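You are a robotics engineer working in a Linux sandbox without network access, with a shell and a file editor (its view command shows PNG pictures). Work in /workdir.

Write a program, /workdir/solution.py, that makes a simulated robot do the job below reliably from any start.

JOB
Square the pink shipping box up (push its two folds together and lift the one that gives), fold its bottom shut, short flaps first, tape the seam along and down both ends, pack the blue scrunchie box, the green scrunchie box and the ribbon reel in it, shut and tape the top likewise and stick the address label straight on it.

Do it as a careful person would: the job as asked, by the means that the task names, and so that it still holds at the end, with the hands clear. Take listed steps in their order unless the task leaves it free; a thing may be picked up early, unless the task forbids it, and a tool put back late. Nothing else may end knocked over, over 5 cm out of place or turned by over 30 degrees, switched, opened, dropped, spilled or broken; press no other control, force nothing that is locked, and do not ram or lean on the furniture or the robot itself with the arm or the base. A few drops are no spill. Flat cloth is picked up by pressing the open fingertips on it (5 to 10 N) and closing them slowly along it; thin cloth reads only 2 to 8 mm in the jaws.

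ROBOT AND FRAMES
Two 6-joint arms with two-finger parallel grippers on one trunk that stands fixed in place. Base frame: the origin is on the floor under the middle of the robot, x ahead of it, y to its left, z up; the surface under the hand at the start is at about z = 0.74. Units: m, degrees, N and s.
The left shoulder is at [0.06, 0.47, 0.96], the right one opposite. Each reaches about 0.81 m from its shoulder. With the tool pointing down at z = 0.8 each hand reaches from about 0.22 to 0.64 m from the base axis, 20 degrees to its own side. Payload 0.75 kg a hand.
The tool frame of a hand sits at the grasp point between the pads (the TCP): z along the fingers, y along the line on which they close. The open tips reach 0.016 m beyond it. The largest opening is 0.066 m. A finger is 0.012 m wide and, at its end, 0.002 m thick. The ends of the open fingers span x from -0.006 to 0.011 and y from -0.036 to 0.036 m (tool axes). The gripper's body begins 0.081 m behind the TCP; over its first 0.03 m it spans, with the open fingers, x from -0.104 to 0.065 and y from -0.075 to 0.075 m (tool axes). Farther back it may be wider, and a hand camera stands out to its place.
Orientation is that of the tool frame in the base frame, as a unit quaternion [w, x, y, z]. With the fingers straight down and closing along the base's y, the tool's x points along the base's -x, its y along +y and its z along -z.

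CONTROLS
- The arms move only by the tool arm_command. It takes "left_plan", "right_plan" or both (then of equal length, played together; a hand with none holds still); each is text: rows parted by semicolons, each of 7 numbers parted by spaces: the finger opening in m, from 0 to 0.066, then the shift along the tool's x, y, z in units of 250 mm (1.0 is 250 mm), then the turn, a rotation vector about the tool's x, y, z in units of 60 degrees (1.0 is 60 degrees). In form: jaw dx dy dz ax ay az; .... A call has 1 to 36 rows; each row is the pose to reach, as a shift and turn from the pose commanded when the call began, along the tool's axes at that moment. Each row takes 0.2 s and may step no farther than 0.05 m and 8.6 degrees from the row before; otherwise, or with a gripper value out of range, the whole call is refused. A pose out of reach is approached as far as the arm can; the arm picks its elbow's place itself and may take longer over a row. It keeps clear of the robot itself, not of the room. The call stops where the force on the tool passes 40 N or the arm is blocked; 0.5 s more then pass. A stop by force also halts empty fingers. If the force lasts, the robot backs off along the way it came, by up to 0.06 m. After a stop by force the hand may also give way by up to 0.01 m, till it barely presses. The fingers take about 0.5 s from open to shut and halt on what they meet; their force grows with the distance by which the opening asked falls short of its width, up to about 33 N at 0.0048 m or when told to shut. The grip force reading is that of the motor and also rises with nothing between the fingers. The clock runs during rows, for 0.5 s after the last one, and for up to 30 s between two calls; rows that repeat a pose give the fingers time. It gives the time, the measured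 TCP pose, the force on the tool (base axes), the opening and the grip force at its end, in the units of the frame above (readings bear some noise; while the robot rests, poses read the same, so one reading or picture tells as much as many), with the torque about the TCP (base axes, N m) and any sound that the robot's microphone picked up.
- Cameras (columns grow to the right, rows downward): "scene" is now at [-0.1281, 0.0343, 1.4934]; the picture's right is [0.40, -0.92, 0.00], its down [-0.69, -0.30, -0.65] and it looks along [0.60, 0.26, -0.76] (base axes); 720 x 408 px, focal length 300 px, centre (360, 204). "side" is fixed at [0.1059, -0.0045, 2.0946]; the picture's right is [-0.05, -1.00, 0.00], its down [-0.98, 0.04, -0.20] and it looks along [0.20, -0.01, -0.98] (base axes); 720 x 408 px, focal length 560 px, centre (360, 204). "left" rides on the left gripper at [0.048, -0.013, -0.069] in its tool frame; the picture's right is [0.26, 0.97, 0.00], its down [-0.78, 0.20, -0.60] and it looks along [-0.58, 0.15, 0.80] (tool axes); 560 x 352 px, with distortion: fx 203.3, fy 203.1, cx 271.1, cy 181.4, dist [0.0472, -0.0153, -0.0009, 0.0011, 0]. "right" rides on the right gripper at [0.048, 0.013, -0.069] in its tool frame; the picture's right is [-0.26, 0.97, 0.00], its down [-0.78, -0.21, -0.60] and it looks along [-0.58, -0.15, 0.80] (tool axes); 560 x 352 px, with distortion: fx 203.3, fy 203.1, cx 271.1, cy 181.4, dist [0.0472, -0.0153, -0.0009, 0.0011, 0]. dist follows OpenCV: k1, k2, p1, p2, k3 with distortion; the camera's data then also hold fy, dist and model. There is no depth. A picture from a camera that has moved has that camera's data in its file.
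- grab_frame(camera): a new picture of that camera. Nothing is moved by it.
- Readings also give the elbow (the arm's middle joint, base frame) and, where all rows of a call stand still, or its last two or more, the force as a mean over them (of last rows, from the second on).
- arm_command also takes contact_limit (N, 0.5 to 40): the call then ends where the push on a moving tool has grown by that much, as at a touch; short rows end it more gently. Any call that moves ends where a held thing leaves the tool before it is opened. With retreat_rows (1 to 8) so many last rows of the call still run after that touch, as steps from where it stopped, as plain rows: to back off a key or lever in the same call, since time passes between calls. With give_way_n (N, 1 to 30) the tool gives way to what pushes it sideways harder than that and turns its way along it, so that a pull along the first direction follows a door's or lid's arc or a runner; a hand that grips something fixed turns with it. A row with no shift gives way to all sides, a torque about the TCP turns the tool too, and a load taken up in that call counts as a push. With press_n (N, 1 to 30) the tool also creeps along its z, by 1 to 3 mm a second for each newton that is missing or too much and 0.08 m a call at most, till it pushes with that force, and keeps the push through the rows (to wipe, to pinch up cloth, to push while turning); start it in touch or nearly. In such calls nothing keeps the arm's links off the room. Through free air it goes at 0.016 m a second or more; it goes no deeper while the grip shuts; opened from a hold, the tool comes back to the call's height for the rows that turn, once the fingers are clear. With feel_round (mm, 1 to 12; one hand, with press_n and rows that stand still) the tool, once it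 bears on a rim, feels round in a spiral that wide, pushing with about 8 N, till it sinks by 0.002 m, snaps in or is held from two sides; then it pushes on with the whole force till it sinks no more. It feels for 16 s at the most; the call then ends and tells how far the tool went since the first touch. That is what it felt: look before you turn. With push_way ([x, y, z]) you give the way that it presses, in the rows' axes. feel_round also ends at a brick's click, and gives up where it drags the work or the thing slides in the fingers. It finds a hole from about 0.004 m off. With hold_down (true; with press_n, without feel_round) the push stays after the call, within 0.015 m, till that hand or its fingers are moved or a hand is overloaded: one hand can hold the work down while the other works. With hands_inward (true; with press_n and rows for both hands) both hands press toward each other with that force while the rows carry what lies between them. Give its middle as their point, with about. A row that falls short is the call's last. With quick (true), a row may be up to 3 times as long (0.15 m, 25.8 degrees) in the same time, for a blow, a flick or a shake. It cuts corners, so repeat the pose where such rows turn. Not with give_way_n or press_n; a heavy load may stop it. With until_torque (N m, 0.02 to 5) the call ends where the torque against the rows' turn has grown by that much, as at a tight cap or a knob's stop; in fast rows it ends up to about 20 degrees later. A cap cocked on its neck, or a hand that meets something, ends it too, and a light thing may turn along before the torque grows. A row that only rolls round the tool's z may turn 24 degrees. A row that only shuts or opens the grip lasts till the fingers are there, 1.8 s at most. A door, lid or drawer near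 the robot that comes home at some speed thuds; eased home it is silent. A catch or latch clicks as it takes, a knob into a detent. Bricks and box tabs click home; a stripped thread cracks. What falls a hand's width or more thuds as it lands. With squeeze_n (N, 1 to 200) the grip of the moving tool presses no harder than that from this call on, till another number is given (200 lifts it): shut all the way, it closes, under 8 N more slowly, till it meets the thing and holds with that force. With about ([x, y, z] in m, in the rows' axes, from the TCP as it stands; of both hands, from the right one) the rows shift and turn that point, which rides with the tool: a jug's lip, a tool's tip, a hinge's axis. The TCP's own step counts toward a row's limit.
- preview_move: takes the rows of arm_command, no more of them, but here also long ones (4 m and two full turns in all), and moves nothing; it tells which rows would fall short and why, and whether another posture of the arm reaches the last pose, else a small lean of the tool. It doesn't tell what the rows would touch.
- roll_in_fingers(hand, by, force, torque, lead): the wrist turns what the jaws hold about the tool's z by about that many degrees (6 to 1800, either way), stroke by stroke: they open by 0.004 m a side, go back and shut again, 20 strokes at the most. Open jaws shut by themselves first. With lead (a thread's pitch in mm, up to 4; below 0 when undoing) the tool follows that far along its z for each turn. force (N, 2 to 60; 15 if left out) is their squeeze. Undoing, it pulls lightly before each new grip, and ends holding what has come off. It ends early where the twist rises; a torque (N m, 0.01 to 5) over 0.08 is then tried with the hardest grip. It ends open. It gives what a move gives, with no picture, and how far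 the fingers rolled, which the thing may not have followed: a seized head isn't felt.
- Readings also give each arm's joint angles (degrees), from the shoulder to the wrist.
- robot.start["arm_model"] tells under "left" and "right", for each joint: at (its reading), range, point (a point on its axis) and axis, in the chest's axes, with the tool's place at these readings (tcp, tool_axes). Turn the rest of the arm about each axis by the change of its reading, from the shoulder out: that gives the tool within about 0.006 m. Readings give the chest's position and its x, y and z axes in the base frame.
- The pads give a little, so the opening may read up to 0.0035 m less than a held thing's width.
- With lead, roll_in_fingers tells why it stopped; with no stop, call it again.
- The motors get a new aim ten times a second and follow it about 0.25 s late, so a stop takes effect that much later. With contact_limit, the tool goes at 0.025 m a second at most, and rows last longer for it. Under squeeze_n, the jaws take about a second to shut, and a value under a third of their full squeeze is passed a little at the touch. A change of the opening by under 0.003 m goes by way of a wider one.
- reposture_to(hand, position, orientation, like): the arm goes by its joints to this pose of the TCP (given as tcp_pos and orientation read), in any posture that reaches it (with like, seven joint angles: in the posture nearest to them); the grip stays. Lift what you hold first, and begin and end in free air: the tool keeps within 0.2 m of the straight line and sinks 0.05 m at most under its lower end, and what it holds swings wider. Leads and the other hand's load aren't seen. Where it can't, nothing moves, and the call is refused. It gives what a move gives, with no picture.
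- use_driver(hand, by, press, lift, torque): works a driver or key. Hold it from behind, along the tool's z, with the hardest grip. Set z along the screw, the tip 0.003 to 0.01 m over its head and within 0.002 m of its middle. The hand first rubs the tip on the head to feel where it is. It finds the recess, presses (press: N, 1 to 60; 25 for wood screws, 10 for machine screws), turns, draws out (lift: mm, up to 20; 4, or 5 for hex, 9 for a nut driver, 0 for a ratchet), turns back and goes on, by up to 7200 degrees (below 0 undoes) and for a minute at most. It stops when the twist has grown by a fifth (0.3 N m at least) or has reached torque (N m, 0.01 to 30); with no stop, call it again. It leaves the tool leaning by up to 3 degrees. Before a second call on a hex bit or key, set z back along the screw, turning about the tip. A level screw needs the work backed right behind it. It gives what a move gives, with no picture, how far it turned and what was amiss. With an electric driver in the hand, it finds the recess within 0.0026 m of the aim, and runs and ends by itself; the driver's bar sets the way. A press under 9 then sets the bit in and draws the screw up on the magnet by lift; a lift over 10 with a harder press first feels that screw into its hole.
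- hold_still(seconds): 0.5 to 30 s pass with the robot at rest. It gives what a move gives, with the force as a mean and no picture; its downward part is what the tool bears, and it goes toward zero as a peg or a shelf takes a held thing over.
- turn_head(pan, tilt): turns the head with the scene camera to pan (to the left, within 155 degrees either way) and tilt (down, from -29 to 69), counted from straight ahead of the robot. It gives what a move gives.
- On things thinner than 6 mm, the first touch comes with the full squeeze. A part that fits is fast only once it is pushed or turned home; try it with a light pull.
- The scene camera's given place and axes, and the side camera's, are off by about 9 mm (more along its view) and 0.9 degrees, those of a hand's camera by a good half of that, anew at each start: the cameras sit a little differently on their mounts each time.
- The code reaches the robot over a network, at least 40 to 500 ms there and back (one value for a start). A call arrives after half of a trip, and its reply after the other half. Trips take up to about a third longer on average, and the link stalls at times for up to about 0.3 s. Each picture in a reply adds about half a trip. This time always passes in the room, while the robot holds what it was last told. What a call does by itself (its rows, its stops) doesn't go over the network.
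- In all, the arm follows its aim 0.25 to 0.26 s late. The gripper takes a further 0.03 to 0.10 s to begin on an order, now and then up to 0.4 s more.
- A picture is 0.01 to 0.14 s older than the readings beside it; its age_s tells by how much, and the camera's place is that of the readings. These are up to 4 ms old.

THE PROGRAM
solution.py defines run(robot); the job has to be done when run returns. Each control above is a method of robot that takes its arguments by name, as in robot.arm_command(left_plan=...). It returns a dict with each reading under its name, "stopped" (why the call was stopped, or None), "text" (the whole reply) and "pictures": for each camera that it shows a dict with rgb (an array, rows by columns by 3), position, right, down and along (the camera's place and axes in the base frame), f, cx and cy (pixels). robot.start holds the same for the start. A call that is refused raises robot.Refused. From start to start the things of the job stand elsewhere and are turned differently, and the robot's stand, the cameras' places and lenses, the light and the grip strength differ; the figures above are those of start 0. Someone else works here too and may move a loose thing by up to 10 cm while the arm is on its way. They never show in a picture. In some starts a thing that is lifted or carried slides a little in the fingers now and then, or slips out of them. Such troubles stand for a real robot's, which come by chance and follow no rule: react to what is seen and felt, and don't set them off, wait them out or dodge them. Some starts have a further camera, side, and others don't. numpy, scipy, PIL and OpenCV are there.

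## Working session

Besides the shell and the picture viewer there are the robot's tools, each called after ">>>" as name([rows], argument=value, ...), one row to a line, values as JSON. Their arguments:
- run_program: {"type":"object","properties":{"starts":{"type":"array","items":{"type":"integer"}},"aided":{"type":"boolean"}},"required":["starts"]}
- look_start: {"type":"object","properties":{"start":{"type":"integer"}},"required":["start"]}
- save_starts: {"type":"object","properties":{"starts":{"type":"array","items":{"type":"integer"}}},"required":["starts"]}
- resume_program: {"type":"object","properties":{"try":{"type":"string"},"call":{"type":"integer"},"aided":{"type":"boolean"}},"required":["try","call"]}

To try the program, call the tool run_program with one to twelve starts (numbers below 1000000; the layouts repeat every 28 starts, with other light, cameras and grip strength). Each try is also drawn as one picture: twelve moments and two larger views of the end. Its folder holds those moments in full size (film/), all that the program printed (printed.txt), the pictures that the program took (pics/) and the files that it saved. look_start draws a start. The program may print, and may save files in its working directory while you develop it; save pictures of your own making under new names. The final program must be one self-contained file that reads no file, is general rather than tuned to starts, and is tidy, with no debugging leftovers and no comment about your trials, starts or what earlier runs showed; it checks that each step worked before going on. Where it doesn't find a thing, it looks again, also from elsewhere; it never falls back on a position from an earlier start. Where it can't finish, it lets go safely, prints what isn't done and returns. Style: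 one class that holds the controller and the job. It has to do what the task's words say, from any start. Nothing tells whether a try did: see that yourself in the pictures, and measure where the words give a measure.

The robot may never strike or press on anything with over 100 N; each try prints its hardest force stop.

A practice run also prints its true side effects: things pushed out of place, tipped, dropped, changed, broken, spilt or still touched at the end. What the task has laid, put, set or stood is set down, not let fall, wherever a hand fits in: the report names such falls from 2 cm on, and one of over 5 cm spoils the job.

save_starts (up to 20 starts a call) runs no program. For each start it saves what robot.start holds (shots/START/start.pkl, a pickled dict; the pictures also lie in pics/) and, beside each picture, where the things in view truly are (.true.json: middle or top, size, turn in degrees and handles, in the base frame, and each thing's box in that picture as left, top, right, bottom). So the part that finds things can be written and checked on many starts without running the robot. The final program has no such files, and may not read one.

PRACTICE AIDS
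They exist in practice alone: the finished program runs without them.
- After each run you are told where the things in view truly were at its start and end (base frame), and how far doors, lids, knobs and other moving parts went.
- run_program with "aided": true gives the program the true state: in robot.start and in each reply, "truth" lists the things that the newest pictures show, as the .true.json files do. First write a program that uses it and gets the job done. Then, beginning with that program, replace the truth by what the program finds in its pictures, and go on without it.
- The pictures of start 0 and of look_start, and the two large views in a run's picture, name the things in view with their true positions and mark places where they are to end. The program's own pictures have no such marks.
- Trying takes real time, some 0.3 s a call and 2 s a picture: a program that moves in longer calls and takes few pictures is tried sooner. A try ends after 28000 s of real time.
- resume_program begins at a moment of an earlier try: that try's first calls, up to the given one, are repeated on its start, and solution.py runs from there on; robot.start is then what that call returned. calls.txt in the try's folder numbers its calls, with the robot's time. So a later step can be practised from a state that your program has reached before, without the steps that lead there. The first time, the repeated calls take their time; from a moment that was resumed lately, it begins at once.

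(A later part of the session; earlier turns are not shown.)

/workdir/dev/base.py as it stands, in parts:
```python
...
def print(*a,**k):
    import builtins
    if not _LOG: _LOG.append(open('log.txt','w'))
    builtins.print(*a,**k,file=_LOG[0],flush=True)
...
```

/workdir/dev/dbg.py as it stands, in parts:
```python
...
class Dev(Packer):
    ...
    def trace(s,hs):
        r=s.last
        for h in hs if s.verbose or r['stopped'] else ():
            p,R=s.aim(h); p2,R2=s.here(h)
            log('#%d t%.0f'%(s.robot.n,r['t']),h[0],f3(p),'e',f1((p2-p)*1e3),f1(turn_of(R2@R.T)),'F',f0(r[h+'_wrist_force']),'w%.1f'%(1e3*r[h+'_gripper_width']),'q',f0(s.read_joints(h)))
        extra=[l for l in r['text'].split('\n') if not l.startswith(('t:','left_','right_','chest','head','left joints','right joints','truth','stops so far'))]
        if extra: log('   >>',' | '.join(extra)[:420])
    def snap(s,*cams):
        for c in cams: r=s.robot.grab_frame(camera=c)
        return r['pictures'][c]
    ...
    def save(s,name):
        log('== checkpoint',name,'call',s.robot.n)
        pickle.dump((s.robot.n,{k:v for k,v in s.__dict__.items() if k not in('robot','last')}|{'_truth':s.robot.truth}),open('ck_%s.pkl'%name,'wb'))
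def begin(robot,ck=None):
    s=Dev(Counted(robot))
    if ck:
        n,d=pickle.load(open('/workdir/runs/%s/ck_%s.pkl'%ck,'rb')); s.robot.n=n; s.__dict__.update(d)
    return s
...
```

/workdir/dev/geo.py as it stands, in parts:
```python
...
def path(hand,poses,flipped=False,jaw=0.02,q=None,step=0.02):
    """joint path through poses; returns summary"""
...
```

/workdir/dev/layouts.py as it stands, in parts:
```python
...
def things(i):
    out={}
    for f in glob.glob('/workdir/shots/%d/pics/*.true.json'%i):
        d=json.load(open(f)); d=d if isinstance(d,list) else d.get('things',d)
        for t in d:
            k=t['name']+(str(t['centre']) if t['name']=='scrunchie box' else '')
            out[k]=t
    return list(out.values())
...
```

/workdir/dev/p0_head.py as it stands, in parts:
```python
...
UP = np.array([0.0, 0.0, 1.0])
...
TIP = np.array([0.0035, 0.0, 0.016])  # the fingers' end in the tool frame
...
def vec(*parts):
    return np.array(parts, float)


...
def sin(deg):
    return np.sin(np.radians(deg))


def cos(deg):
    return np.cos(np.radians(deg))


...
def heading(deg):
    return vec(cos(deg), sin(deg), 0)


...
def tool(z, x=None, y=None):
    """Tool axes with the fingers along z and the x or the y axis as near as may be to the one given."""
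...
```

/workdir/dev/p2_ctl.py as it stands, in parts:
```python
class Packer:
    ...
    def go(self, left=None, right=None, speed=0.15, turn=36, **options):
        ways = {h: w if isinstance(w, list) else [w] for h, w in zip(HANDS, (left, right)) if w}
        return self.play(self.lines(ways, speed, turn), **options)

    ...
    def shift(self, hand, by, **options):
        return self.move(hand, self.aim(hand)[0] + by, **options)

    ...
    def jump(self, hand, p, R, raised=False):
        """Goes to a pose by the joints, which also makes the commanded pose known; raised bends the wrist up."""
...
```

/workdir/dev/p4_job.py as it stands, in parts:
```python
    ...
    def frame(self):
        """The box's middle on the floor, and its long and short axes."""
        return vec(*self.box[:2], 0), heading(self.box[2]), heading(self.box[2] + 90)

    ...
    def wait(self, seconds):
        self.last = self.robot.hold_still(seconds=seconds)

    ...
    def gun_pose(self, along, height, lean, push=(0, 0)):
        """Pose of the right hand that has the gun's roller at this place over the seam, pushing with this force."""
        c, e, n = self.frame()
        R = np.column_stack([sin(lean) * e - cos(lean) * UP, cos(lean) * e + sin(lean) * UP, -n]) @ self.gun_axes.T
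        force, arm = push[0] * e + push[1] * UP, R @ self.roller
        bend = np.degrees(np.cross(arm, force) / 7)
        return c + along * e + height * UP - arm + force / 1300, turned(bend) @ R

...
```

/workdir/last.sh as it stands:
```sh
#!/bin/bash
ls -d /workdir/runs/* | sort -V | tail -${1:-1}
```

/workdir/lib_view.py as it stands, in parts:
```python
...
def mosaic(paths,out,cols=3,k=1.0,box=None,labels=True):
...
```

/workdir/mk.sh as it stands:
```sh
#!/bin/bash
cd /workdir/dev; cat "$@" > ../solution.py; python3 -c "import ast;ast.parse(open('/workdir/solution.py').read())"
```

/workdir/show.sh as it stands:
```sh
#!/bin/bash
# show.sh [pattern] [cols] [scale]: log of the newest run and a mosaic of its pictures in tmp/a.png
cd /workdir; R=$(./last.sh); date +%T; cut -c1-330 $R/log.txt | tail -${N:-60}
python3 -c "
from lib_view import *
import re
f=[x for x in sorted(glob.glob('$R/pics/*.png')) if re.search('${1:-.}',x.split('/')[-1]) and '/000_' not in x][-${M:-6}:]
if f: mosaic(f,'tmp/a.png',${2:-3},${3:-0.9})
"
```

>>> resume_program(try="044_start3", call=122, aided=true)

```text
start 3: the program ran to its end; ended at 251 s after 20 calls; force stops 1, the hardest at 40 N; side effects: order gun is still touched; picture: runs/045_start3/film.png
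truly, at the start (base frame, m): pink shipping box middle [0.402, 0.024, 0.742], turned -85.0 degrees; scrunchie box middle [0.341, 0.204, 0.757], turned -80.0 degrees; pink shipping box inside top [0.36, 0.02, 0.818], turned -85.0 degrees; scrunchie box middle [0.426, 0.267, 0.757], turned -85.0 degrees; ribbon reel middle [0.524, 0.184, 0.753], turned -153.0 degrees; address label middle [0.596, 0.204, 0.816], turned -77.0 degrees; pink shipping box left bottom flap middle [0.317, 0.047, 0.748], turned to 0.0 degrees (shut 90.0, open 0.0); pink shipping box front bottom flap middle [0.316, 0.017, 0.742], turned to 0.0 degrees (shut 90.0, open 0.0); pink shipping box back bottom flap middle [0.328, -0.133, 0.751], turned to 0.0 degrees (shut 90.0, open 0.0); pink shipping box left wall middle [0.399, 0.054, 0.748], turned to 2.0 degrees (shut 90.0, open 0.0); pink shipping box back wall middle [0.414, -0.126, 0.751], turned to 178.0 degrees (shut 90.0, open 0.0); pink shipping box left top flap middle [0.481, 0.06, 0.748], turned to 0.0 degrees (shut 90.0, open 0.0); pink shipping box front top flap middle [0.488, 0.031, 0.742], turned to 0.0 degrees (shut 90.0, open 0.0); pink shipping box back top flap middle [0.5, -0.119, 0.751], turned to 0.0 degrees (shut 90.0, open 0.0); label feeder middle [0.647, 0.216, 0.777], turned -77.0 degrees; yellow rag middle [0.543, 0.608, 0.863], its own corners [[0.454, 0.68, 0.863], [0.472, 0.523, 0.863], [0.628, 0.538, 0.866], [0.611, 0.694, 0.863]], 100% lying open
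truly, at the end (base frame, m): pink shipping box middle [0.285, -0.182, 0.864], turned -63.0 degrees; scrunchie box middle [0.338, 0.217, 0.757], turned -80.0 degrees; pink shipping box inside top [0.353, -0.146, 0.906], turned -63.0 degrees; scrunchie box middle [0.426, 0.267, 0.757], turned -85.0 degrees; ribbon reel middle [0.524, 0.184, 0.753], turned -153.0 degrees; address label middle [0.596, 0.204, 0.816], turned -77.0 degrees; pink shipping box back bottom flap middle [0.391, -0.134, 0.912], turned to 90.3 degrees (shut 90.0, open 0.0); red tape gun middle [0.247, 0.043, 0.949], turned -67.0 degrees; pink shipping box back wall middle [0.425, -0.117, 0.864], turned to 92.5 degrees (shut 90.0, open 0.0); pink shipping box left bottom flap middle [0.322, -0.089, 0.908], turned to 90.0 degrees (shut 90.0, open 0.0); pink shipping box front bottom flap middle [0.319, -0.164, 0.912], turned to 90.2 degrees (shut 90.0, open 0.0); pink shipping box right bottom flap middle [0.388, -0.21, 0.908], turned to 90.0 degrees (shut 90.0, open 0.0); pink shipping box left wall middle [0.306, -0.054, 0.864], turned to 87.5 degrees (shut 90.0, open 0.0); pink shipping box left top flap middle [0.306, -0.054, 0.782], turned to -0.6 degrees (shut 90.0, open 0.0); pink shipping box front top flap middle [0.286, -0.181, 0.778], turned to 1.3 degrees (shut 90.0, open 0.0); shipping box leaflet middle [0.759, -0.101, 0.873], turned -95.0 degrees
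truly, parts that move: pink shipping box left bottom flap turns from 90 (shut) to 0 (open) degrees: 0 at the start, 0 to 90 on the way, 90 at the end; pink shipping box front bottom flap turns from 90 (shut) to 0 (open) degrees: 0 at the start, 0 to 90.3 on the way, 90.2 at the end; pink shipping box back bottom flap turns from 90 (shut) to 0 (open) degrees: 0 at the start, 0 to 90.3 on the way, 90.3 at the end; pink shipping box left wall turns from 90 (shut) to 0 (open) degrees: 2 at the start, 2 to 87.5 on the way, 87.5 at the end; pink shipping box back wall turns from 90 (shut) to 0 (open) degrees: 178 at the start, 92.5 to 178 on the way, 92.5 at the end; pink shipping box left top flap turns from 90 (shut) to 0 (open) degrees: 0 at the start, -0.6 to 0 on the way, -0.6 at the end; pink shipping box front top flap turns from 90 (shut) to 0 (open) degrees: 0 at the start, 0 to 1.3 on the way, 1.3 at the end; pink shipping box back top flap turns from 90 (shut) to 0 (open) degrees: 0 at the start, 0 to 0 on the way, 0 at the end
```

```bash
cd /workdir; ./show.sh xxx | sed 's/Bb=.*//; s/red tape gun//'; python3 -c "
from lib_view import *
f=sorted(glob.glob('$(./last.sh)/pics/*scene.png'))
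mosaic(f[-3:],'tmp/a.png',3,3,(320,130,540,300))"
```

```text
14:02:54
[  0.35182549  -0.14695071 -63.        ]
   >> heard: rip
    edge aim -113 1 rigid e -107.2 n 3.1 z 5.1 w22.9 BOX [0.285 -0.181 0.864] yaw -63.0 tilt 90  [0.277, -0.004, 1.061] yaw -64.0 tilt 90 
    edge aim -117 1 rigid e -111.1 n 2.9 z 5.2 w22.9 BOX [0.285 -0.181 0.864] yaw -63.0 tilt 90  [0.275, -0.001, 1.061] yaw -64.0 tilt 90 
    edge aim -121 1 rigid e -119.5 n -0.1 z -2.0 w21.8 BOX [0.285 -0.181 0.864] yaw -63.0 tilt 90  [0.269, 0.005, 1.049] yaw -65.0 tilt 90 
    edge aim -125 1 rigid e -124.6 n 0.2 z -2.5 w21.8 BOX [0.285 -0.181 0.864] yaw -63.0 tilt 90  [0.267, 0.009, 1.049] yaw -65.0 tilt 90 
    edge aim -129 1 rigid e -129.3 n 0.5 z -3.1 w21.8 BOX [0.285 -0.181 0.864] yaw -63.0 tilt 90  [0.265, 0.013, 1.049] yaw -65.0 tilt 90 
    edge aim -135 1 rigid e -135.6 n 0.2 z -2.0 w21.8 BOX [0.285 -0.181 0.864] yaw -63.0 tilt 90  [0.262, 0.019, 1.05] yaw -65.0 tilt 90 
    out aim -135 2 rigid e -136.7 n 0.1 z -3.7 w21.8 BOX [0.285 -0.181 0.864] yaw -63.0 tilt 90  [0.252, 0.039, 1.038] yaw -65.0 tilt 90 
    in aim -125 0 rigid e -128.0 n -2.2 z -1.3 w21.8 BOX [0.285 -0.181 0.864] yaw -63.0 tilt 90  [0.253, 0.032, 1.04] yaw -64.0 tilt 90 
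    in aim -117 0 rigid e -120.7 n -1.3 z -2.5 w21.8 BOX [0.285 -0.181 0.864] yaw -63.0 tilt 90  [0.257, 0.025, 1.038] yaw -64.0 tilt 90 
    in aim -111 0 rigid e -114.4 n -1.6 z -3.3 w21.8 BOX [0.285 -0.181 0.864] yaw -63.0 tilt 90  [0.26, 0.019, 1.038] yaw -64.0 tilt 90 
    in aim -105 0 rigid e -112.8 n -1.4 z -3.8 w21.8 BOX [0.285 -0.182 0.864] yaw -63.0 tilt 90  [0.26, 0.017, 1.038] yaw -64.0 tilt 90 
    in aim -101 0 rigid e -112.1 n -1.5 z -4.6 w21.8 BOX [0.285 -0.182 0.864] yaw -63.0 tilt 90  [0.26, 0.014, 1.038] yaw -64.0 tilt 91 
== checkpoint w call 136
   >> heard: rip
    down aim -101 -25 rigid e -112.0 n -0.6 z -33.5 w22.0 BOX [0.285 -0.182 0.864] yaw -63.0 tilt 90  [0.254, 0.028, 0.999] yaw -64.0 tilt 91 
   >> heard: rip
    down aim -101 -50 rigid e -110.8 n -1.1 z -57.5 w22.2 BOX [0.285 -0.182 0.864] yaw -63.0 tilt 90  [0.25, 0.034, 0.968] yaw -65.0 tilt 92 
== checkpoint g call 138
    off aim -135 -50 rigid e -134.8 n 1.7 z -55.3 w22.2 BOX [0.285 -0.182 0.864] yaw -63.0 tilt 90  [0.247, 0.048, 0.978] yaw -65.0 tilt 91 
#141 t250 r [0.400 -0.236 1.164] e [-164.9 323.1 -197.8] [-39.2 -18.1 -0.1] F [1 -16 -6] w22.2 q [92 55 43 -69 92 -139]
   >> stopped in row 3 (right hand): the force on the tool passed its limit at 40 N (the readings are from after the stop); the commanded pose is now the measured one
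    away aim -133 -88 rigid e -133.2 n -5.3 z -87.4 w22.2 BOX [0.285 -0.182 0.864] yaw -63.0 tilt 90  [0.247, 0.043, 0.948] yaw -67.0 tilt 89 
== checkpoint h call 142
```

View /workdir/tmp/a.png

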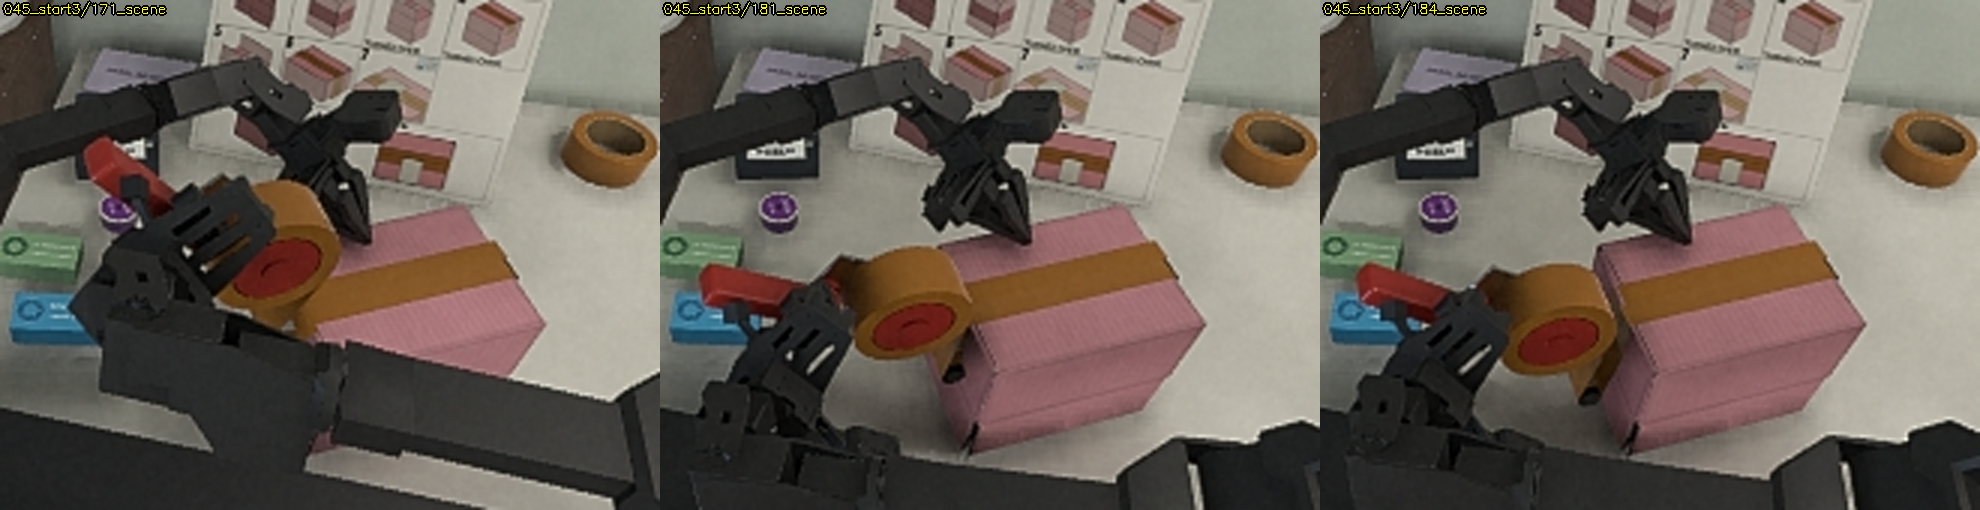

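```bash
cd /workdir; R=$(./last.sh); ls $R/film; tail -8 $R/calls.txt | cut -c1-300; python3 -c "
from lib_view import *
f=sorted(glob.glob('$R/film/*.png'))
from PIL import Image
print([Image.open(x).size for x in f][-3:])
mosaic(f[-4:],'tmp/a.png',2,1)"
```

```text
00_192s.png
01_204s.png
02_204s.png
03_218s.png
04_230s.png
05_234s.png
06_234s.png
07_246s.png
08_247s.png
09_250s.png
10_250s.png
11_251s.png
135 240.7 s arm_command
136 241.7 s arm_command
137 244.1 s arm_command
138 246.3 s arm_command
139 246.6 s grab_frame
140 248.7 s arm_command
141 250.0 s arm_command
142 250.3 s grab_frame
[(640, 400), (640, 400), (640, 400)]
```

View /workdir/tmp/a.png

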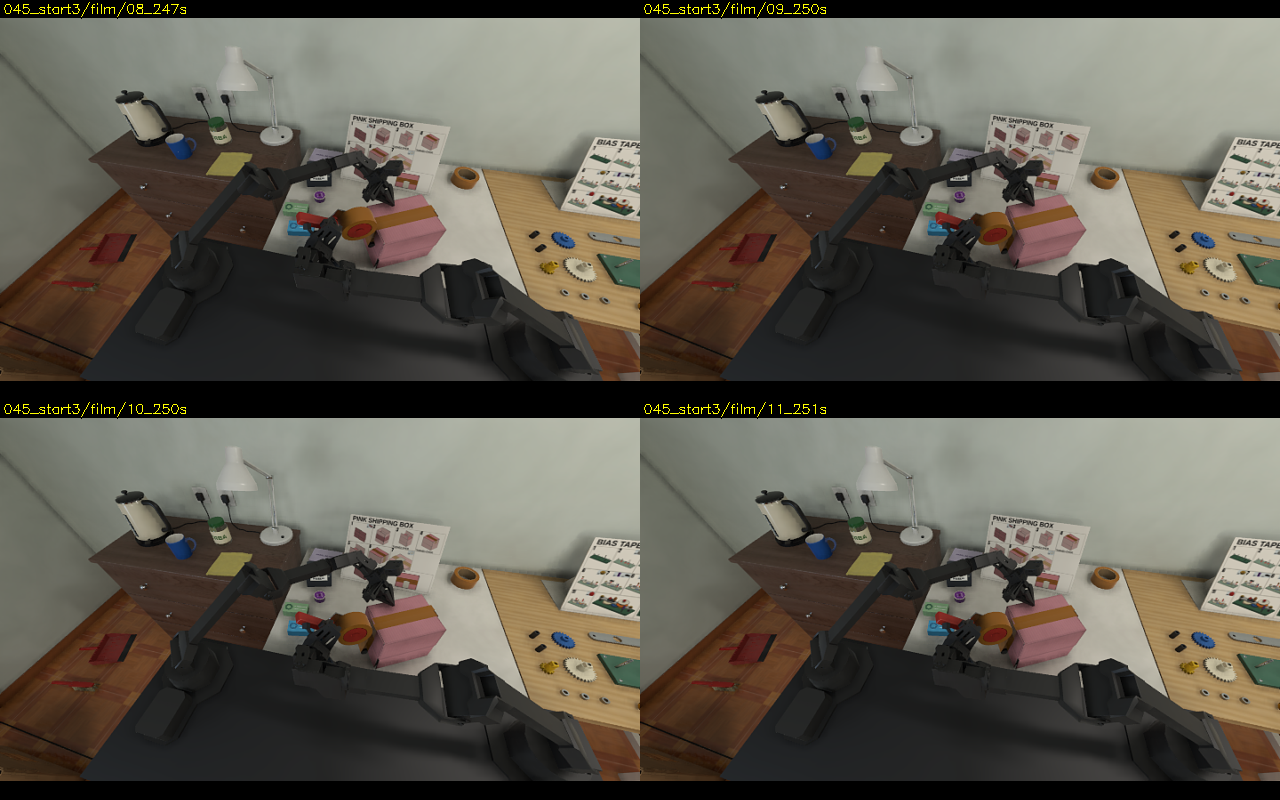

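```bash
cd /workdir/dev; cat > e22.py <<'EOF'
def run(robot):
    s=begin(robot,('045_start3','g')); s.verbose=True
    c,e,n=s.frame(); top,end,r=0.915,0.1055,0.012
    G=lambda a,z,l:s.gun_pose(a,top+z,l)
    s.wait(0.5); s.trace(['right'])
    for a,z,l in ((0.025,-0.05,55),(0.025,-0.045,48),(0.03,-0.04,40),(0.035,-0.03,35),(0.035,-0.01,30),(0.035,0.015,25),(0.03,0.04,20)):
        if not s.go(right=G(-end-a,z,l),speed=0.04,turn=15): break
    else:
        s.go(right=[G(0,0.06,20),G(0.1,0.06,10)],speed=0.08)
    s.snap('scene'); s.save('h')
    s.shift('left',0.05*UP)
    p=c-0.2*e+0.94*UP
    s.jump('left',p,tool(e*cos(30)-UP*sin(30),x=UP)); s.snap('left'); s.save('i')
EOF
../mk.sh p0_head.py p2_ctl.py p4_job.py dbg.py e22.py; python3 dry.py 045_start3 g | tail
```

```text
dry ok, t 16
```

>>> resume_program(try="045_start3", call=138, aided=true)

```text
start 3: the program ran to its end; ended at 271 s after 13 calls; force stops 0; side effects: order gun is still touched; picture: runs/046_start3/film.png
truly, at the start (base frame, m): pink shipping box middle [0.402, 0.024, 0.742], turned -85.0 degrees; scrunchie box middle [0.341, 0.204, 0.757], turned -80.0 degrees; pink shipping box inside top [0.36, 0.02, 0.818], turned -85.0 degrees; scrunchie box middle [0.426, 0.267, 0.757], turned -85.0 degrees; ribbon reel middle [0.524, 0.184, 0.753], turned -153.0 degrees; address label middle [0.596, 0.204, 0.816], turned -77.0 degrees; pink shipping box left bottom flap middle [0.317, 0.047, 0.748], turned to 0.0 degrees (shut 90.0, open 0.0); pink shipping box front bottom flap middle [0.316, 0.017, 0.742], turned to 0.0 degrees (shut 90.0, open 0.0); pink shipping box back bottom flap middle [0.328, -0.133, 0.751], turned to 0.0 degrees (shut 90.0, open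 0.0); pink shipping box left wall middle [0.399, 0.054, 0.748], turned to 2.0 degrees (shut 90.0, open 0.0); pink shipping box back wall middle [0.414, -0.126, 0.751], turned to 178.0 degrees (shut 90.0, open 0.0); pink shipping box left top flap middle [0.481, 0.06, 0.748], turned to 0.0 degrees (shut 90.0, open 0.0); pink shipping box front top flap middle [0.488, 0.031, 0.742], turned to 0.0 degrees (shut 90.0, open 0.0); pink shipping box back top flap middle [0.5, -0.119, 0.751], turned to 0.0 degrees (shut 90.0, open 0.0); label feeder middle [0.647, 0.216, 0.777], turned -77.0 degrees; yellow rag middle [0.543, 0.608, 0.863], its own corners [[0.454, 0.68, 0.863], [0.472, 0.523, 0.863], [0.628, 0.538, 0.866], [0.611, 0.694, 0.863]], 100% lying open
truly, at the end (base frame, m): pink shipping box middle [0.285, -0.182, 0.864], turned -63.0 degrees; scrunchie box middle [0.338, 0.217, 0.757], turned -80.0 degrees; pink shipping box inside top [0.353, -0.146, 0.906], turned -63.0 degrees; scrunchie box middle [0.426, 0.267, 0.757], turned -85.0 degrees; ribbon reel middle [0.524, 0.184, 0.753], turned -153.0 degrees; address label middle [0.596, 0.204, 0.816], turned -77.0 degrees; red tape gun middle [0.406, -0.256, 1.116], turned -70.0 degrees; pink shipping box left wall middle [0.306, -0.054, 0.864], turned to 87.5 degrees (shut 90.0, open 0.0); pink shipping box left bottom flap middle [0.322, -0.089, 0.908], turned to 90.0 degrees (shut 90.0, open 0.0); pink shipping box left top flap middle [0.306, -0.054, 0.782], turned to -0.6 degrees (shut 90.0, open 0.0); pink shipping box front bottom flap middle [0.319, -0.164, 0.912], turned to 90.2 degrees (shut 90.0, open 0.0); pink shipping box back bottom flap middle [0.391, -0.134, 0.912], turned to 90.3 degrees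 (shut 90.0, open 0.0); pink shipping box back wall middle [0.425, -0.117, 0.864], turned to 92.5 degrees (shut 90.0, open 0.0); pink shipping box right bottom flap middle [0.388, -0.21, 0.908], turned to 90.0 degrees (shut 90.0, open 0.0); pink shipping box front top flap middle [0.286, -0.181, 0.778], turned to 1.2 degrees (shut 90.0, open 0.0); pink shipping box back top flap middle [0.424, -0.117, 0.778], turned to 0.5 degrees (shut 90.0, open 0.0)
truly, parts that move: pink shipping box left bottom flap turns from 90 (shut) to 0 (open) degrees: 0 at the start, 0 to 90 on the way, 90 at the end; pink shipping box front bottom flap turns from 90 (shut) to 0 (open) degrees: 0 at the start, 0 to 90.3 on the way, 90.2 at the end; pink shipping box back bottom flap turns from 90 (shut) to 0 (open) degrees: 0 at the start, 0 to 90.3 on the way, 90.3 at the end; pink shipping box left wall turns from 90 (shut) to 0 (open) degrees: 2 at the start, 2 to 87.5 on the way, 87.5 at the end; pink shipping box back wall turns from 90 (shut) to 0 (open) degrees: 178 at the start, 92.5 to 178 on the way, 92.5 at the end; pink shipping box left top flap turns from 90 (shut) to 0 (open) degrees: 0 at the start, -0.6 to 0 on the way, -0.6 at the end; pink shipping box front top flap turns from 90 (shut) to 0 (open) degrees: 0 at the start, 0 to 1.3 on the way, 1.2 at the end; pink shipping box back top flap turns from 90 (shut) to 0 (open) degrees: 0 at the start, 0 to 0.5 on the way, 0.5 at the end
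```

```bash
cd /workdir; ./show.sh . 2 1.3
```

```text
14:07:58
#139 t248 r [0.241 0.077 0.982] e [-4.2 2.0 -1.2] [2.9 0.1 -0.3] F [-2 2 -3] w22.2 q [93 54 46 -74 94 -142]
#140 t249 r [0.235 0.089 1.000] e [0.6 -1.4 -3.7] [0.7 -0.3 -0.5] F [-0 -22 -5] w22.2 q [93 54 40 -72 94 -143]
#141 t251 r [0.243 0.074 1.020] e [-2.3 0.4 -2.2] [0.5 -0.1 -0.2] F [-2 25 -3] w22.2 q [92 46 50 -68 90 -137]
#142 t252 r [0.251 0.058 1.039] e [-1.0 1.7 -2.0] [0.4 -0.4 -0.1] F [-0 22 -3] w22.2 q [90 38 58 -65 84 -131]
#143 t254 r [0.255 0.050 1.057] e [-1.3 0.5 -1.2] [0.4 -0.3 -0.1] F [-0 20 -2] w22.2 q [89 33 62 -63 82 -129]
#144 t255 r [0.262 0.036 1.083] e [-1.6 0.4 -1.4] [0.2 -0.0 -0.2] F [-0 20 -1] w22.0 q [88 28 65 -60 80 -128]
#145 t257 r [0.269 0.022 1.113] e [-1.2 0.6 -2.9] [0.2 -0.3 -0.3] F [1 12 -3] w22.0 q [86 23 66 -58 78 -128]
#146 t259 r [0.279 0.003 1.141] e [-1.3 0.9 -0.9] [0.4 -0.1 -0.2] F [0 18 2] w22.0 q [84 17 68 -55 76 -129]
#147 t263 r [0.400 -0.236 1.164] e [-0.7 1.3 -2.4] [0.0 -0.3 -0.2] F [7 9 1] w21.8 q [46 -18 104 -30 46 -156]
   >> heard: snap
== checkpoint h call 148
#149 t265 l [0.396 -0.098 0.963] e [1.1 1.4 2.8] [-0.1 -0.4 0.2] F [-0 1 -5] w0.0 q [50 53 34 39 70 -66]
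#150 t270 l [0.261 0.031 0.940] e [2.7 -1.7 3.6] [-0.8 -0.5 0.2] F [4 -9 -5] w0.0 q [68 8 126 -169 16 -11]
== checkpoint i call 151
```

View /workdir/tmp/a.png

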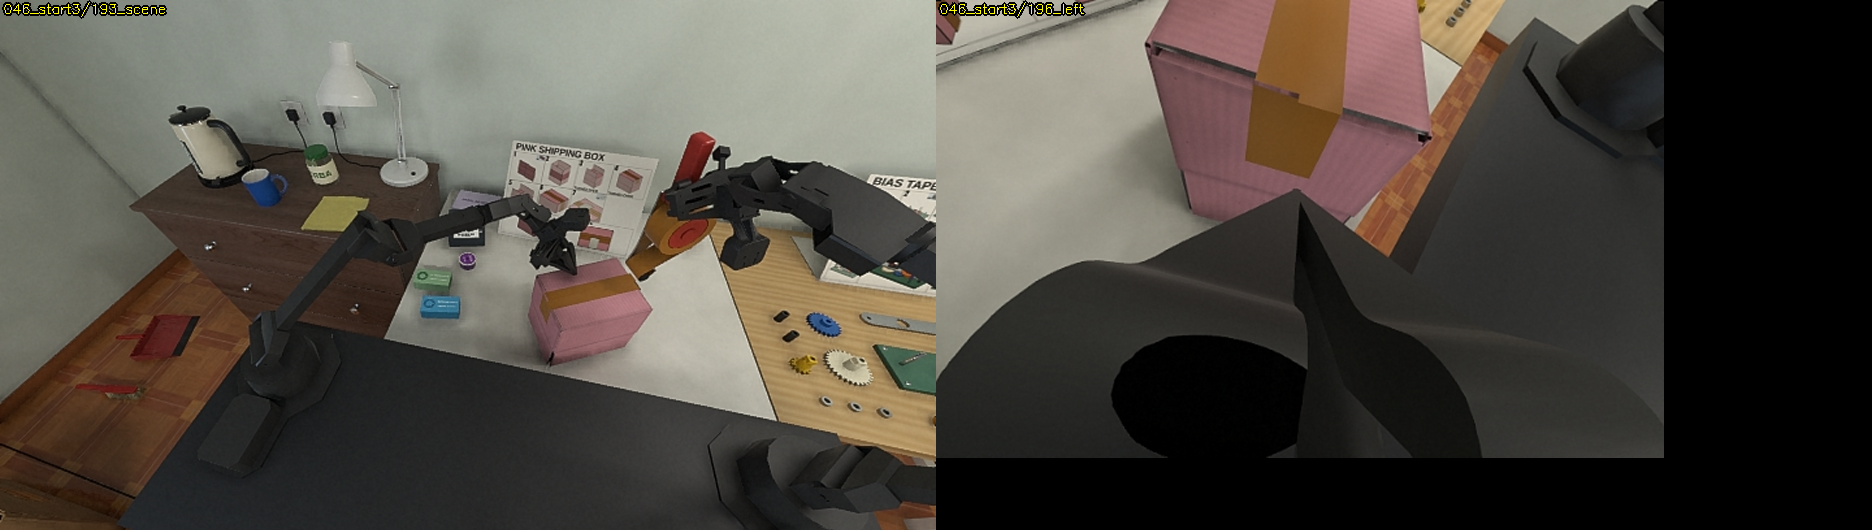

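```bash
cd /workdir/dev; cat layouts.py geo.py | head -120; python3 -c "
from layouts import *
for t in things(3): print({k:v for k,v in t.items() if k not in('box',)})
" | cut -c1-260 | grep -v 'pink shipping box [lrfb]' | head -30
```

```text
import json,glob,numpy as np,cv2
def things(i):
    out={}
    for f in glob.glob('/workdir/shots/%d/pics/*.true.json'%i):
        d=json.load(open(f)); d=d if isinstance(d,list) else d.get('things',d)
        for t in d:
            k=t['name']+(str(t['centre']) if t['name']=='scrunchie box' else '')
            out[k]=t
    return list(out.values())
if __name__=='__main__':
    S=330; tiles=[]
    for i in range(28):
        im=np.full((int(0.75*S),int(1.15*S),3),255,np.uint8)
        px=lambda p:(int((0.45-p[1])*S),int((0.9-p[0])*S))
        def rect(c,sz,yaw,col):
            e=np.array([np.cos(np.radians(yaw)),np.sin(np.radians(yaw))]);n=np.array([-e[1],e[0]])
            P=[np.array(c[:2])+a*e*sz[0]/2+b*n*sz[1]/2 for a,b in((1,1),(1,-1),(-1,-1),(-1,1))]
            cv2.polylines(im,[np.array([px(p) for p in P])],True,col,1,cv2.LINE_AA)
        for x in(0.2,0.4,0.6,0.8): cv2.line(im,px((x,1)),px((x,-1)),(225,225,225))
        for y in(-.6,-.4,-0.2,0,0.2,.4): cv2.line(im,px((0,y)),px((1,y)),(225,225,225) if y else (150,150,150))
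        for t in things(i):
            n=t['name']
            if n=='pink shipping box':
                e=np.array([np.cos(np.radians(t['yaw'])),np.sin(np.radians(t['yaw']))])
                rect(np.array(t['centre'][:2])+0.075*e,(0.36,0.246),t['yaw'],(200,0,255))
            elif 'size' in t and 'centre' in t and 'yaw' in t:
                col={'scrunchie box':(0,150,0),'ribbon reel':(150,0,100),'red tape gun':(0,0,255),'address label':(255,0,0)}.get(n,(80,80,80))
                rect(t['centre'],t['size'],t['yaw'],col)
        cv2.putText(im,str(i),(3,15),0,0.55,(0,0,0),2); cv2.rectangle(im,(0,0),im.shape[1::-1],(0,0,0),2)
        tiles.append(im)
    tiles+= [tiles[0]*0]*2
    cv2.imwrite('/workdir/tmp/a.png',np.vstack([np.hstack(tiles[k:k+5]) for k in range(0,30,5)]))
import itertools
def hand_points(hand,jaw=0.0):
    def block(x,y,z,n=(3,3,2)): return [p for p in itertools.product(np.linspace(*x,n[0]),np.linspace(*y,n[1]),np.linspace(*z,n[2]))]
    P=[]
    for sd in(-1,1):
        for z,x0,x1,t in((0.016,-0.002,0.009,0.002),(0.0,-0.007,0.013,0.008),(-0.02,-0.016,0.019,0.017),(-0.045,-0.033,0.027,0.026),(-0.07,-0.025,0.025,0.026)):
            P+=[(x,sd*(jaw/2+y),z) for x in(x0,x1) for y in(0,t)]
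    P+=block((-0.025,0.022),(-0.075,0.075),(-0.104,-0.081),(2,7,2))
    P+=block((-0.04,0.02),(-0.025,0.025),(-0.22,-0.104),(2,2,5))
    P+=block((-0.112,-0.05),(-0.022,0.022),(-0.14,-0.095),(3,2,2))
    c=0.013*MIRROR[hand]
    P+=block((0.035,0.065),(c-0.012,c+0.012),(-0.09,-0.069),(2,2,2))
    return np.array(P)
def platform_gap(P):
    dx=P[:,0]-0.19; dz=P[:,2]-0.838
    return float(np.min(np.where((dx>0)&(dz>0),np.hypot(dx,dz),np.maximum(dx,dz))))
def check(hand,p,R,jaw=0.0,like=None):
    P=p+hand_points(hand,jaw)@R.T
    q=inverse(hand,p,R,like)
    return 'q %s platform %.0f table %.0f'%(None if q is None else np.round(q).astype(int).tolist(),1e3*platform_gap(P),1e3*(P[:,2].min()-TABLE))
def flip(q): return vec(*q[:3],wrap(q[3]+180),-q[4],wrap(q[5]+180))
def path(hand,poses,flipped=False,jaw=0.02,q=None,step=0.02):
    """joint path through poses; returns summary"""
    if q is None:
        q=inverse(hand,*poses[0])
        if q is None: return 'unreachable 0'
        if flipped: q=flip(q)
    Q=[q]; gap=9; tab=9; H=hand_points(hand,jaw); rate=0; reach=0
    for k,(a,b) in enumerate(zip(poses,poses[1:])):
        n=int(np.ceil(max(np.linalg.norm(a[0]-b[0])/step,np.linalg.norm(turn_of(a[1].T@b[1]))/4,1)))
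        for i in range(n+1):
            p,R=blend(a,b,i/n); q2=inverse(hand,p,R,q)
            if q2 is None: return 'unreachable leg %d'%k
            q2=q+wrap(q2-q); rate=max(rate,np.abs(q2-q).max()); q=q2; Q.append(q)
            P=p+H@R.T; gap=min(gap,platform_gap(P)); tab=min(tab,P[:,2].min()-TABLE)
    Q=np.array(Q)
    return 'lo %s hi %s |q5|min %.0f step %.0f platform %.0f table %.0f'%(Q.min(0).round().astype(int).tolist(),Q.max(0).round().astype(int).tolist(),np.abs(Q[:,4]).min(),rate,gap*1e3,tab*1e3)
{'name': 'pink shipping box', 'centre': [0.402, 0.024, 0.742], 'size': [0.21, 0.096, 0.004], 'yaw': -85.0, 'tilt': 0, 'foot_top_z': [0.74, 0.743]}
{'name': 'scrunchie box', 'centre': [0.341, 0.204, 0.757], 'size': [0.105, 0.052, 0.034], 'yaw': -80.0, 'tilt': 0, 'foot_top_z': [0.74, 0.774]}
{'name': 'pink shipping box inside', 'top': [0.36, 0.02, 0.818], 'size': [0.198, 0.138], 'yaw': -85.0}
{'name': 'scrunchie box', 'centre': [0.426, 0.267, 0.757], 'size': [0.105, 0.052, 0.034], 'yaw': -85.0, 'tilt': 0, 'foot_top_z': [0.74, 0.774]}
{'name': 'ribbon reel', 'centre': [0.524, 0.184, 0.753], 'size': [0.054, 0.054, 0.027], 'yaw': -153.0, 'tilt': 0, 'foot_top_z': [0.74, 0.767]}
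{'name': 'address label', 'centre': [0.596, 0.204, 0.816], 'size': [0.076, 0.06, 0.0], 'yaw': -77.0, 'tilt': 0, 'foot_top_z': [0.815, 0.816]}
{'name': 'label feeder', 'centre': [0.647, 0.216, 0.777], 'size': [0.12, 0.118, 0.075], 'yaw': -77.0, 'tilt': 0, 'foot_top_z': [0.74, 0.815]}
{'name': 'yellow rag', 'centre': [0.543, 0.608, 0.863], 'corners': [[0.628, 0.538, 0.866], [0.611, 0.694, 0.863], [0.454, 0.68, 0.863], [0.472, 0.523, 0.863]], 'top_z': 0.866, 'own_corners': [[0.454, 0.68, 0.863], [0.472, 0.523, 0.863], [0.628, 0.538, 0.866], 
```

```bash
cd /workdir/dev; python3 layouts.py
```

```text
(no output)
```

View /workdir/tmp/a.png

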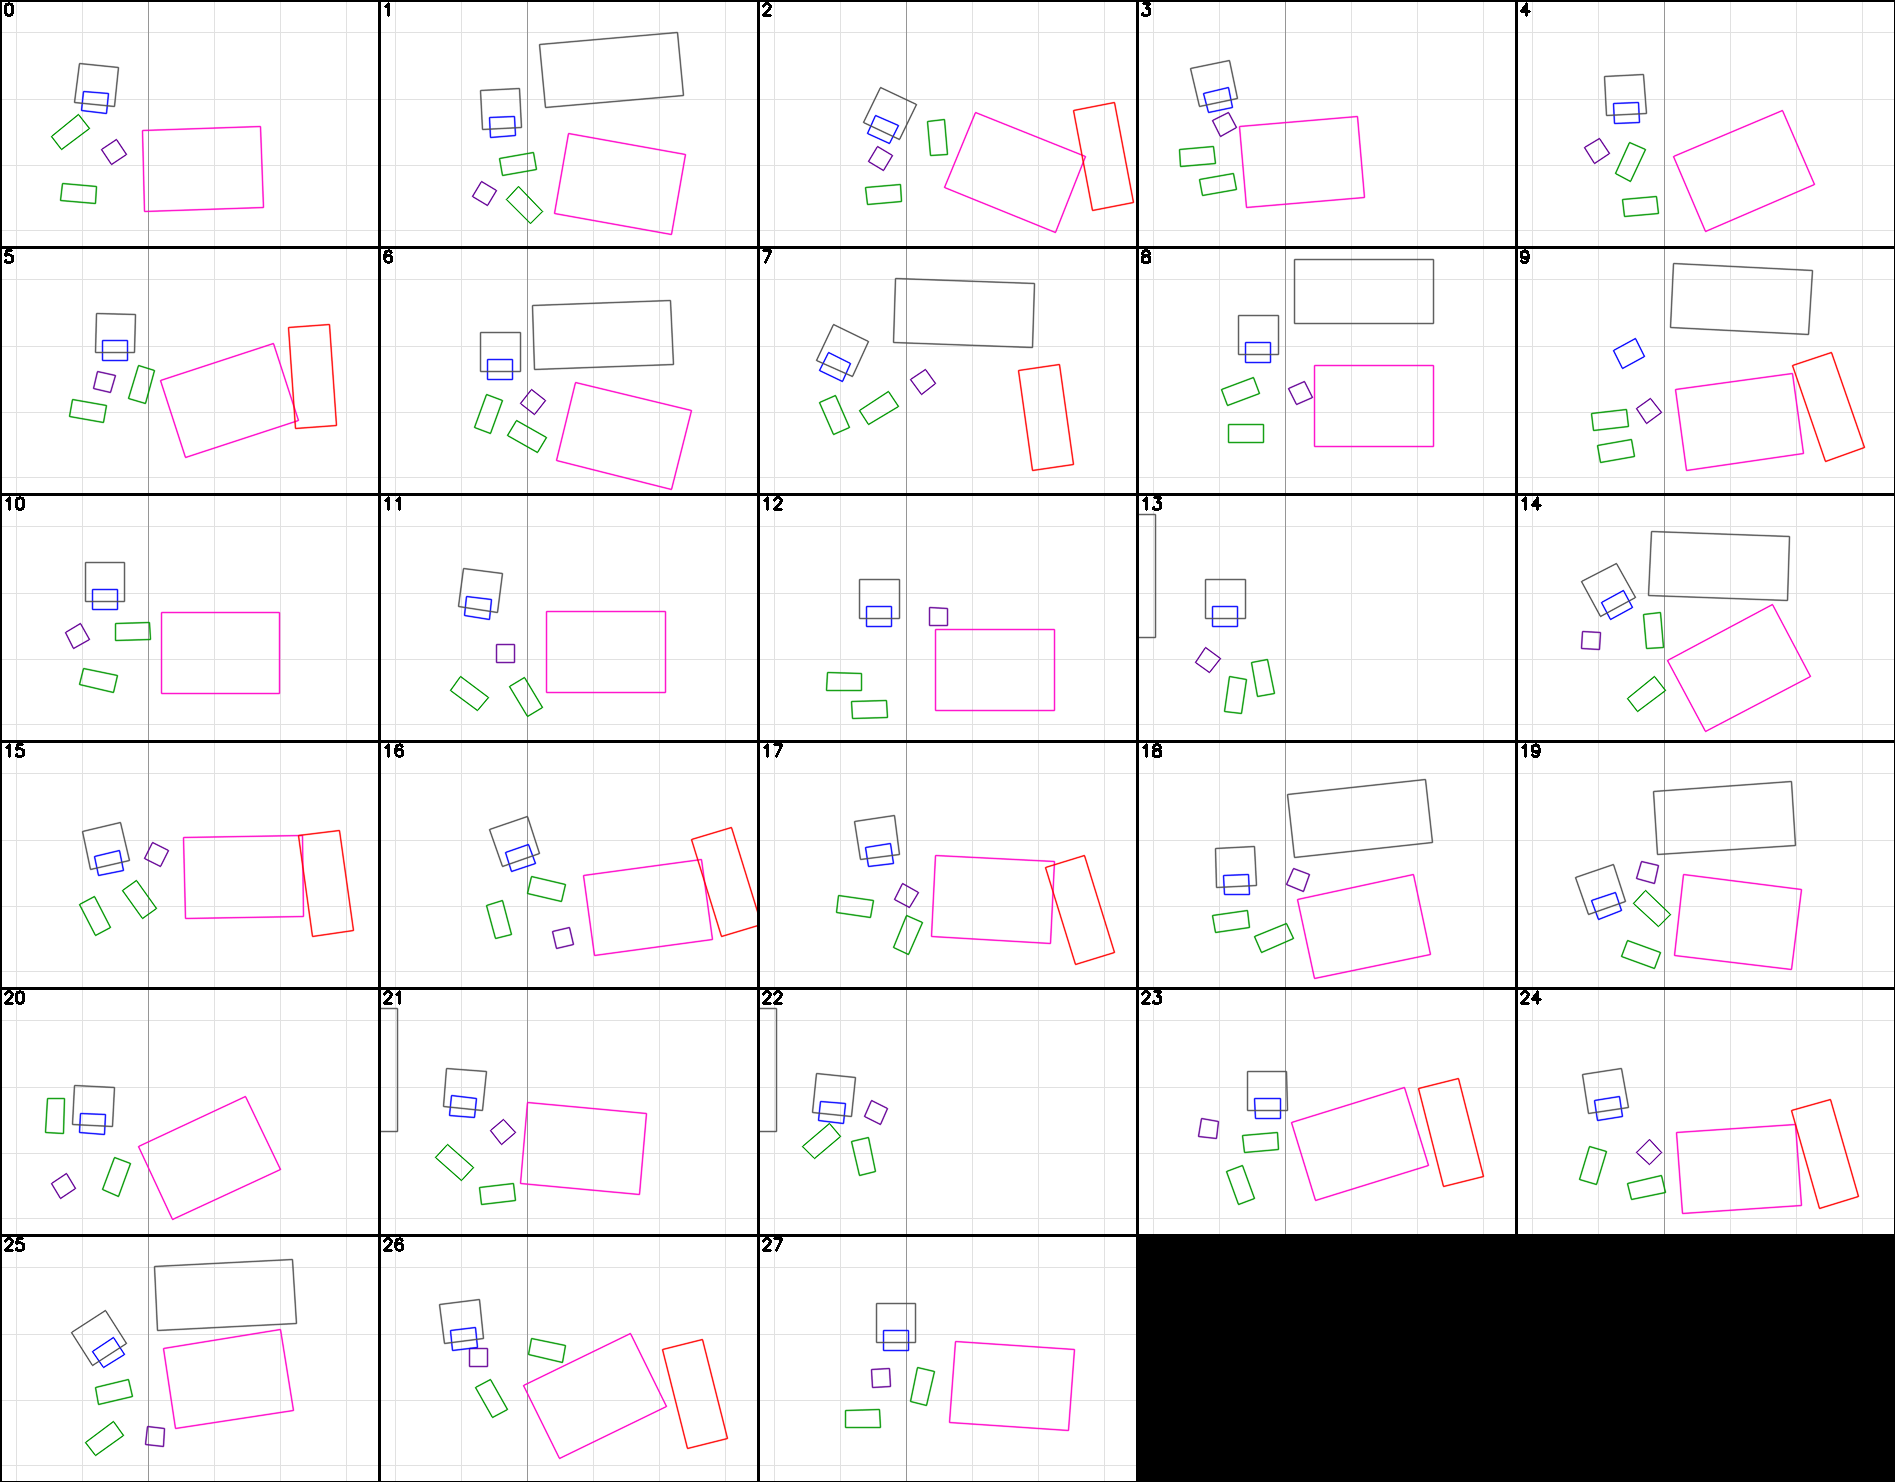

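```bash
cd /workdir/dev; cat > t4.py <<'EOF'
exec(open('p0_head.py').read()); exec(open('geo.py').read())
def pinch(s,c,yaw,roll,phi,gap):
    e,n=heading(yaw),heading(yaw+90)
    d=-UP*cos(roll)-n*sin(roll)
    R=tool(s*e*cos(phi)+d*sin(phi),x=d)
    return c-s*e*(0.1055+0.0055*abs(sin(phi))+gap)-R@TIP,R
for yawm,yaw1,c1,p0,p1 in ((-85,-85,(.38,-.06),25,-40),(-90,-75,(.38,-.06),25,-40),(-90,-62,(.37,-.08),20,-40),(-80,-80,(.38,-.06),60,-40),(-100,-100,(.38,-.06),25,-40)):
  print(yawm,yaw1,c1,p0,p1)
  c0=vec(.353,-.147,.8545)
  for s,h in((1,'left'),(-1,'right')):
    cm=vec(.39,-.1,.91)
    P=[pinch(s,c0,-63,0,p0,.03),pinch(s,c0,-63,0,p0,0),pinch(s,c0+0.03*UP,-63,0,p0,0)]
    for r in np.linspace(0,180,10): P.append(pinch(s,cm,yawm,r,(p0 if r<90 else -p1)*cos(r),0))
    P+=[pinch(s,vec(*c1,.80),yaw1,180,p1,0),pinch(s,vec(*c1,.80),yaw1,180,p1,0.03)]
    for f in(False,True): print('  ',h,f,path(h,P,f,jaw=.066))
EOF
python3 t4.py
```

```text
-85 -85 (0.38, -0.06) 25 -40
   left False lo [36, 20, 100, -175, -68, 4] hi [66, 38, 120, 131, 35, 177] |q5|min 18 step 171 platform 23 table 43
   left True lo [36, 20, 100, -85, -68, -5] hi [66, 38, 120, 131, 35, 173] |q5|min 18 step 171 platform 23 table 43
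   right False lo [3, 10, 97, 56, 49, -139] hi [21, 38, 133, 107, 90, 63] |q5|min 49 step 7 platform 133 table 43
   right True lo [3, 10, 97, -124, -90, 6] hi [21, 38, 133, 94, 60, 179] |q5|min 49 step 176 platform 133 table 43
-90 -75 (0.38, -0.06) 25 -40
   left False lo [34, 22, 93, -175, -70, 5] hi [66, 41, 124, 124, 40, 177] |q5|min 24 step 173 platform 23 table 43
   left True lo [34, 22, 93, -92, -70, -5] hi [66, 41, 124, 124, 40, 176] |q5|min 24 step 173 platform 23 table 43
   right False lo [3, 7, 97, 56, 44, -139] hi [20, 38, 138, 114, 88, 63] |q5|min 44 step 7 platform 116 table 43
   right True lo [3, 7, 97, -124, -88, 2] hi [20, 38, 138, 102, 60, 176] |q5|min 44 step 176 platform 116 table 43
-90 -62 (0.37, -0.08) 20 -40
   left False lo [35, 22, 95, -175, -70, 3] hi [66, 41, 126, 175, 41, 178] |q5|min 16 step 173 platform 4 table 43
   left True lo [35, 22, 95, -84, -70, -3] hi [66, 41, 126, 175, 40, 176] |q5|min 16 step 173 platform 4 table 43
   right False lo [3, 7, 90, 52, 44, -141] hi [18, 43, 138, 114, 91, 63] |q5|min 44 step 7 platform 116 table 43
   right True lo [3, 7, 90, -121, -91, 2] hi [18, 43, 138, 102, 72, 176] |q5|min 44 step 176 platform 116 table 43
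-80 -80 (0.38, -0.06) 60 -40
   left False lo [35, 19, 80, -3, 12, -70] hi [65, 38, 121, 170, 68, 90] |q5|min 12 step 20 platform 57 table 43
   left True lo [35, 19, 80, 3, -36, -176] hi [65, 38, 121, 178, 68, 90] |q5|min 12 step 175 platform 57 table 43
   right False lo [8, 14, 81, 32, 53, -119] hi [23, 42, 127, 100, 100, 62] |q5|min 53 step 6 platform 150 table 43
   right True lo [8, 14, 81, -148, -100, 2] hi [23, 42, 127, 90, 64, 176] |q5|min 53 step 177 platform 150 table 43
-100 -100 (0.38, -0.06) 25 -40
   left False lo [31, 25, 77, -175, -78, 4] hi [66, 48, 120, 110, 52, 177] |q5|min 24 step 177 platform 23 table 43
   left True lo [31, 25, 77, -102, -78, -5] hi [66, 48, 120, 110, 52, 177] |q5|min 24 step 177 platform 23 table 43
   right False lo [3, 1, 97, 56, 34, -139] hi [27, 38, 147, 134, 88, 64] |q5|min 34 step 9 platform 75 table 43
   right True lo [3, 1, 97, -124, -88, 1] hi [27, 38, 147, 117, 44, 173] |q5|min 34 step 175 platform 75 table 43
```

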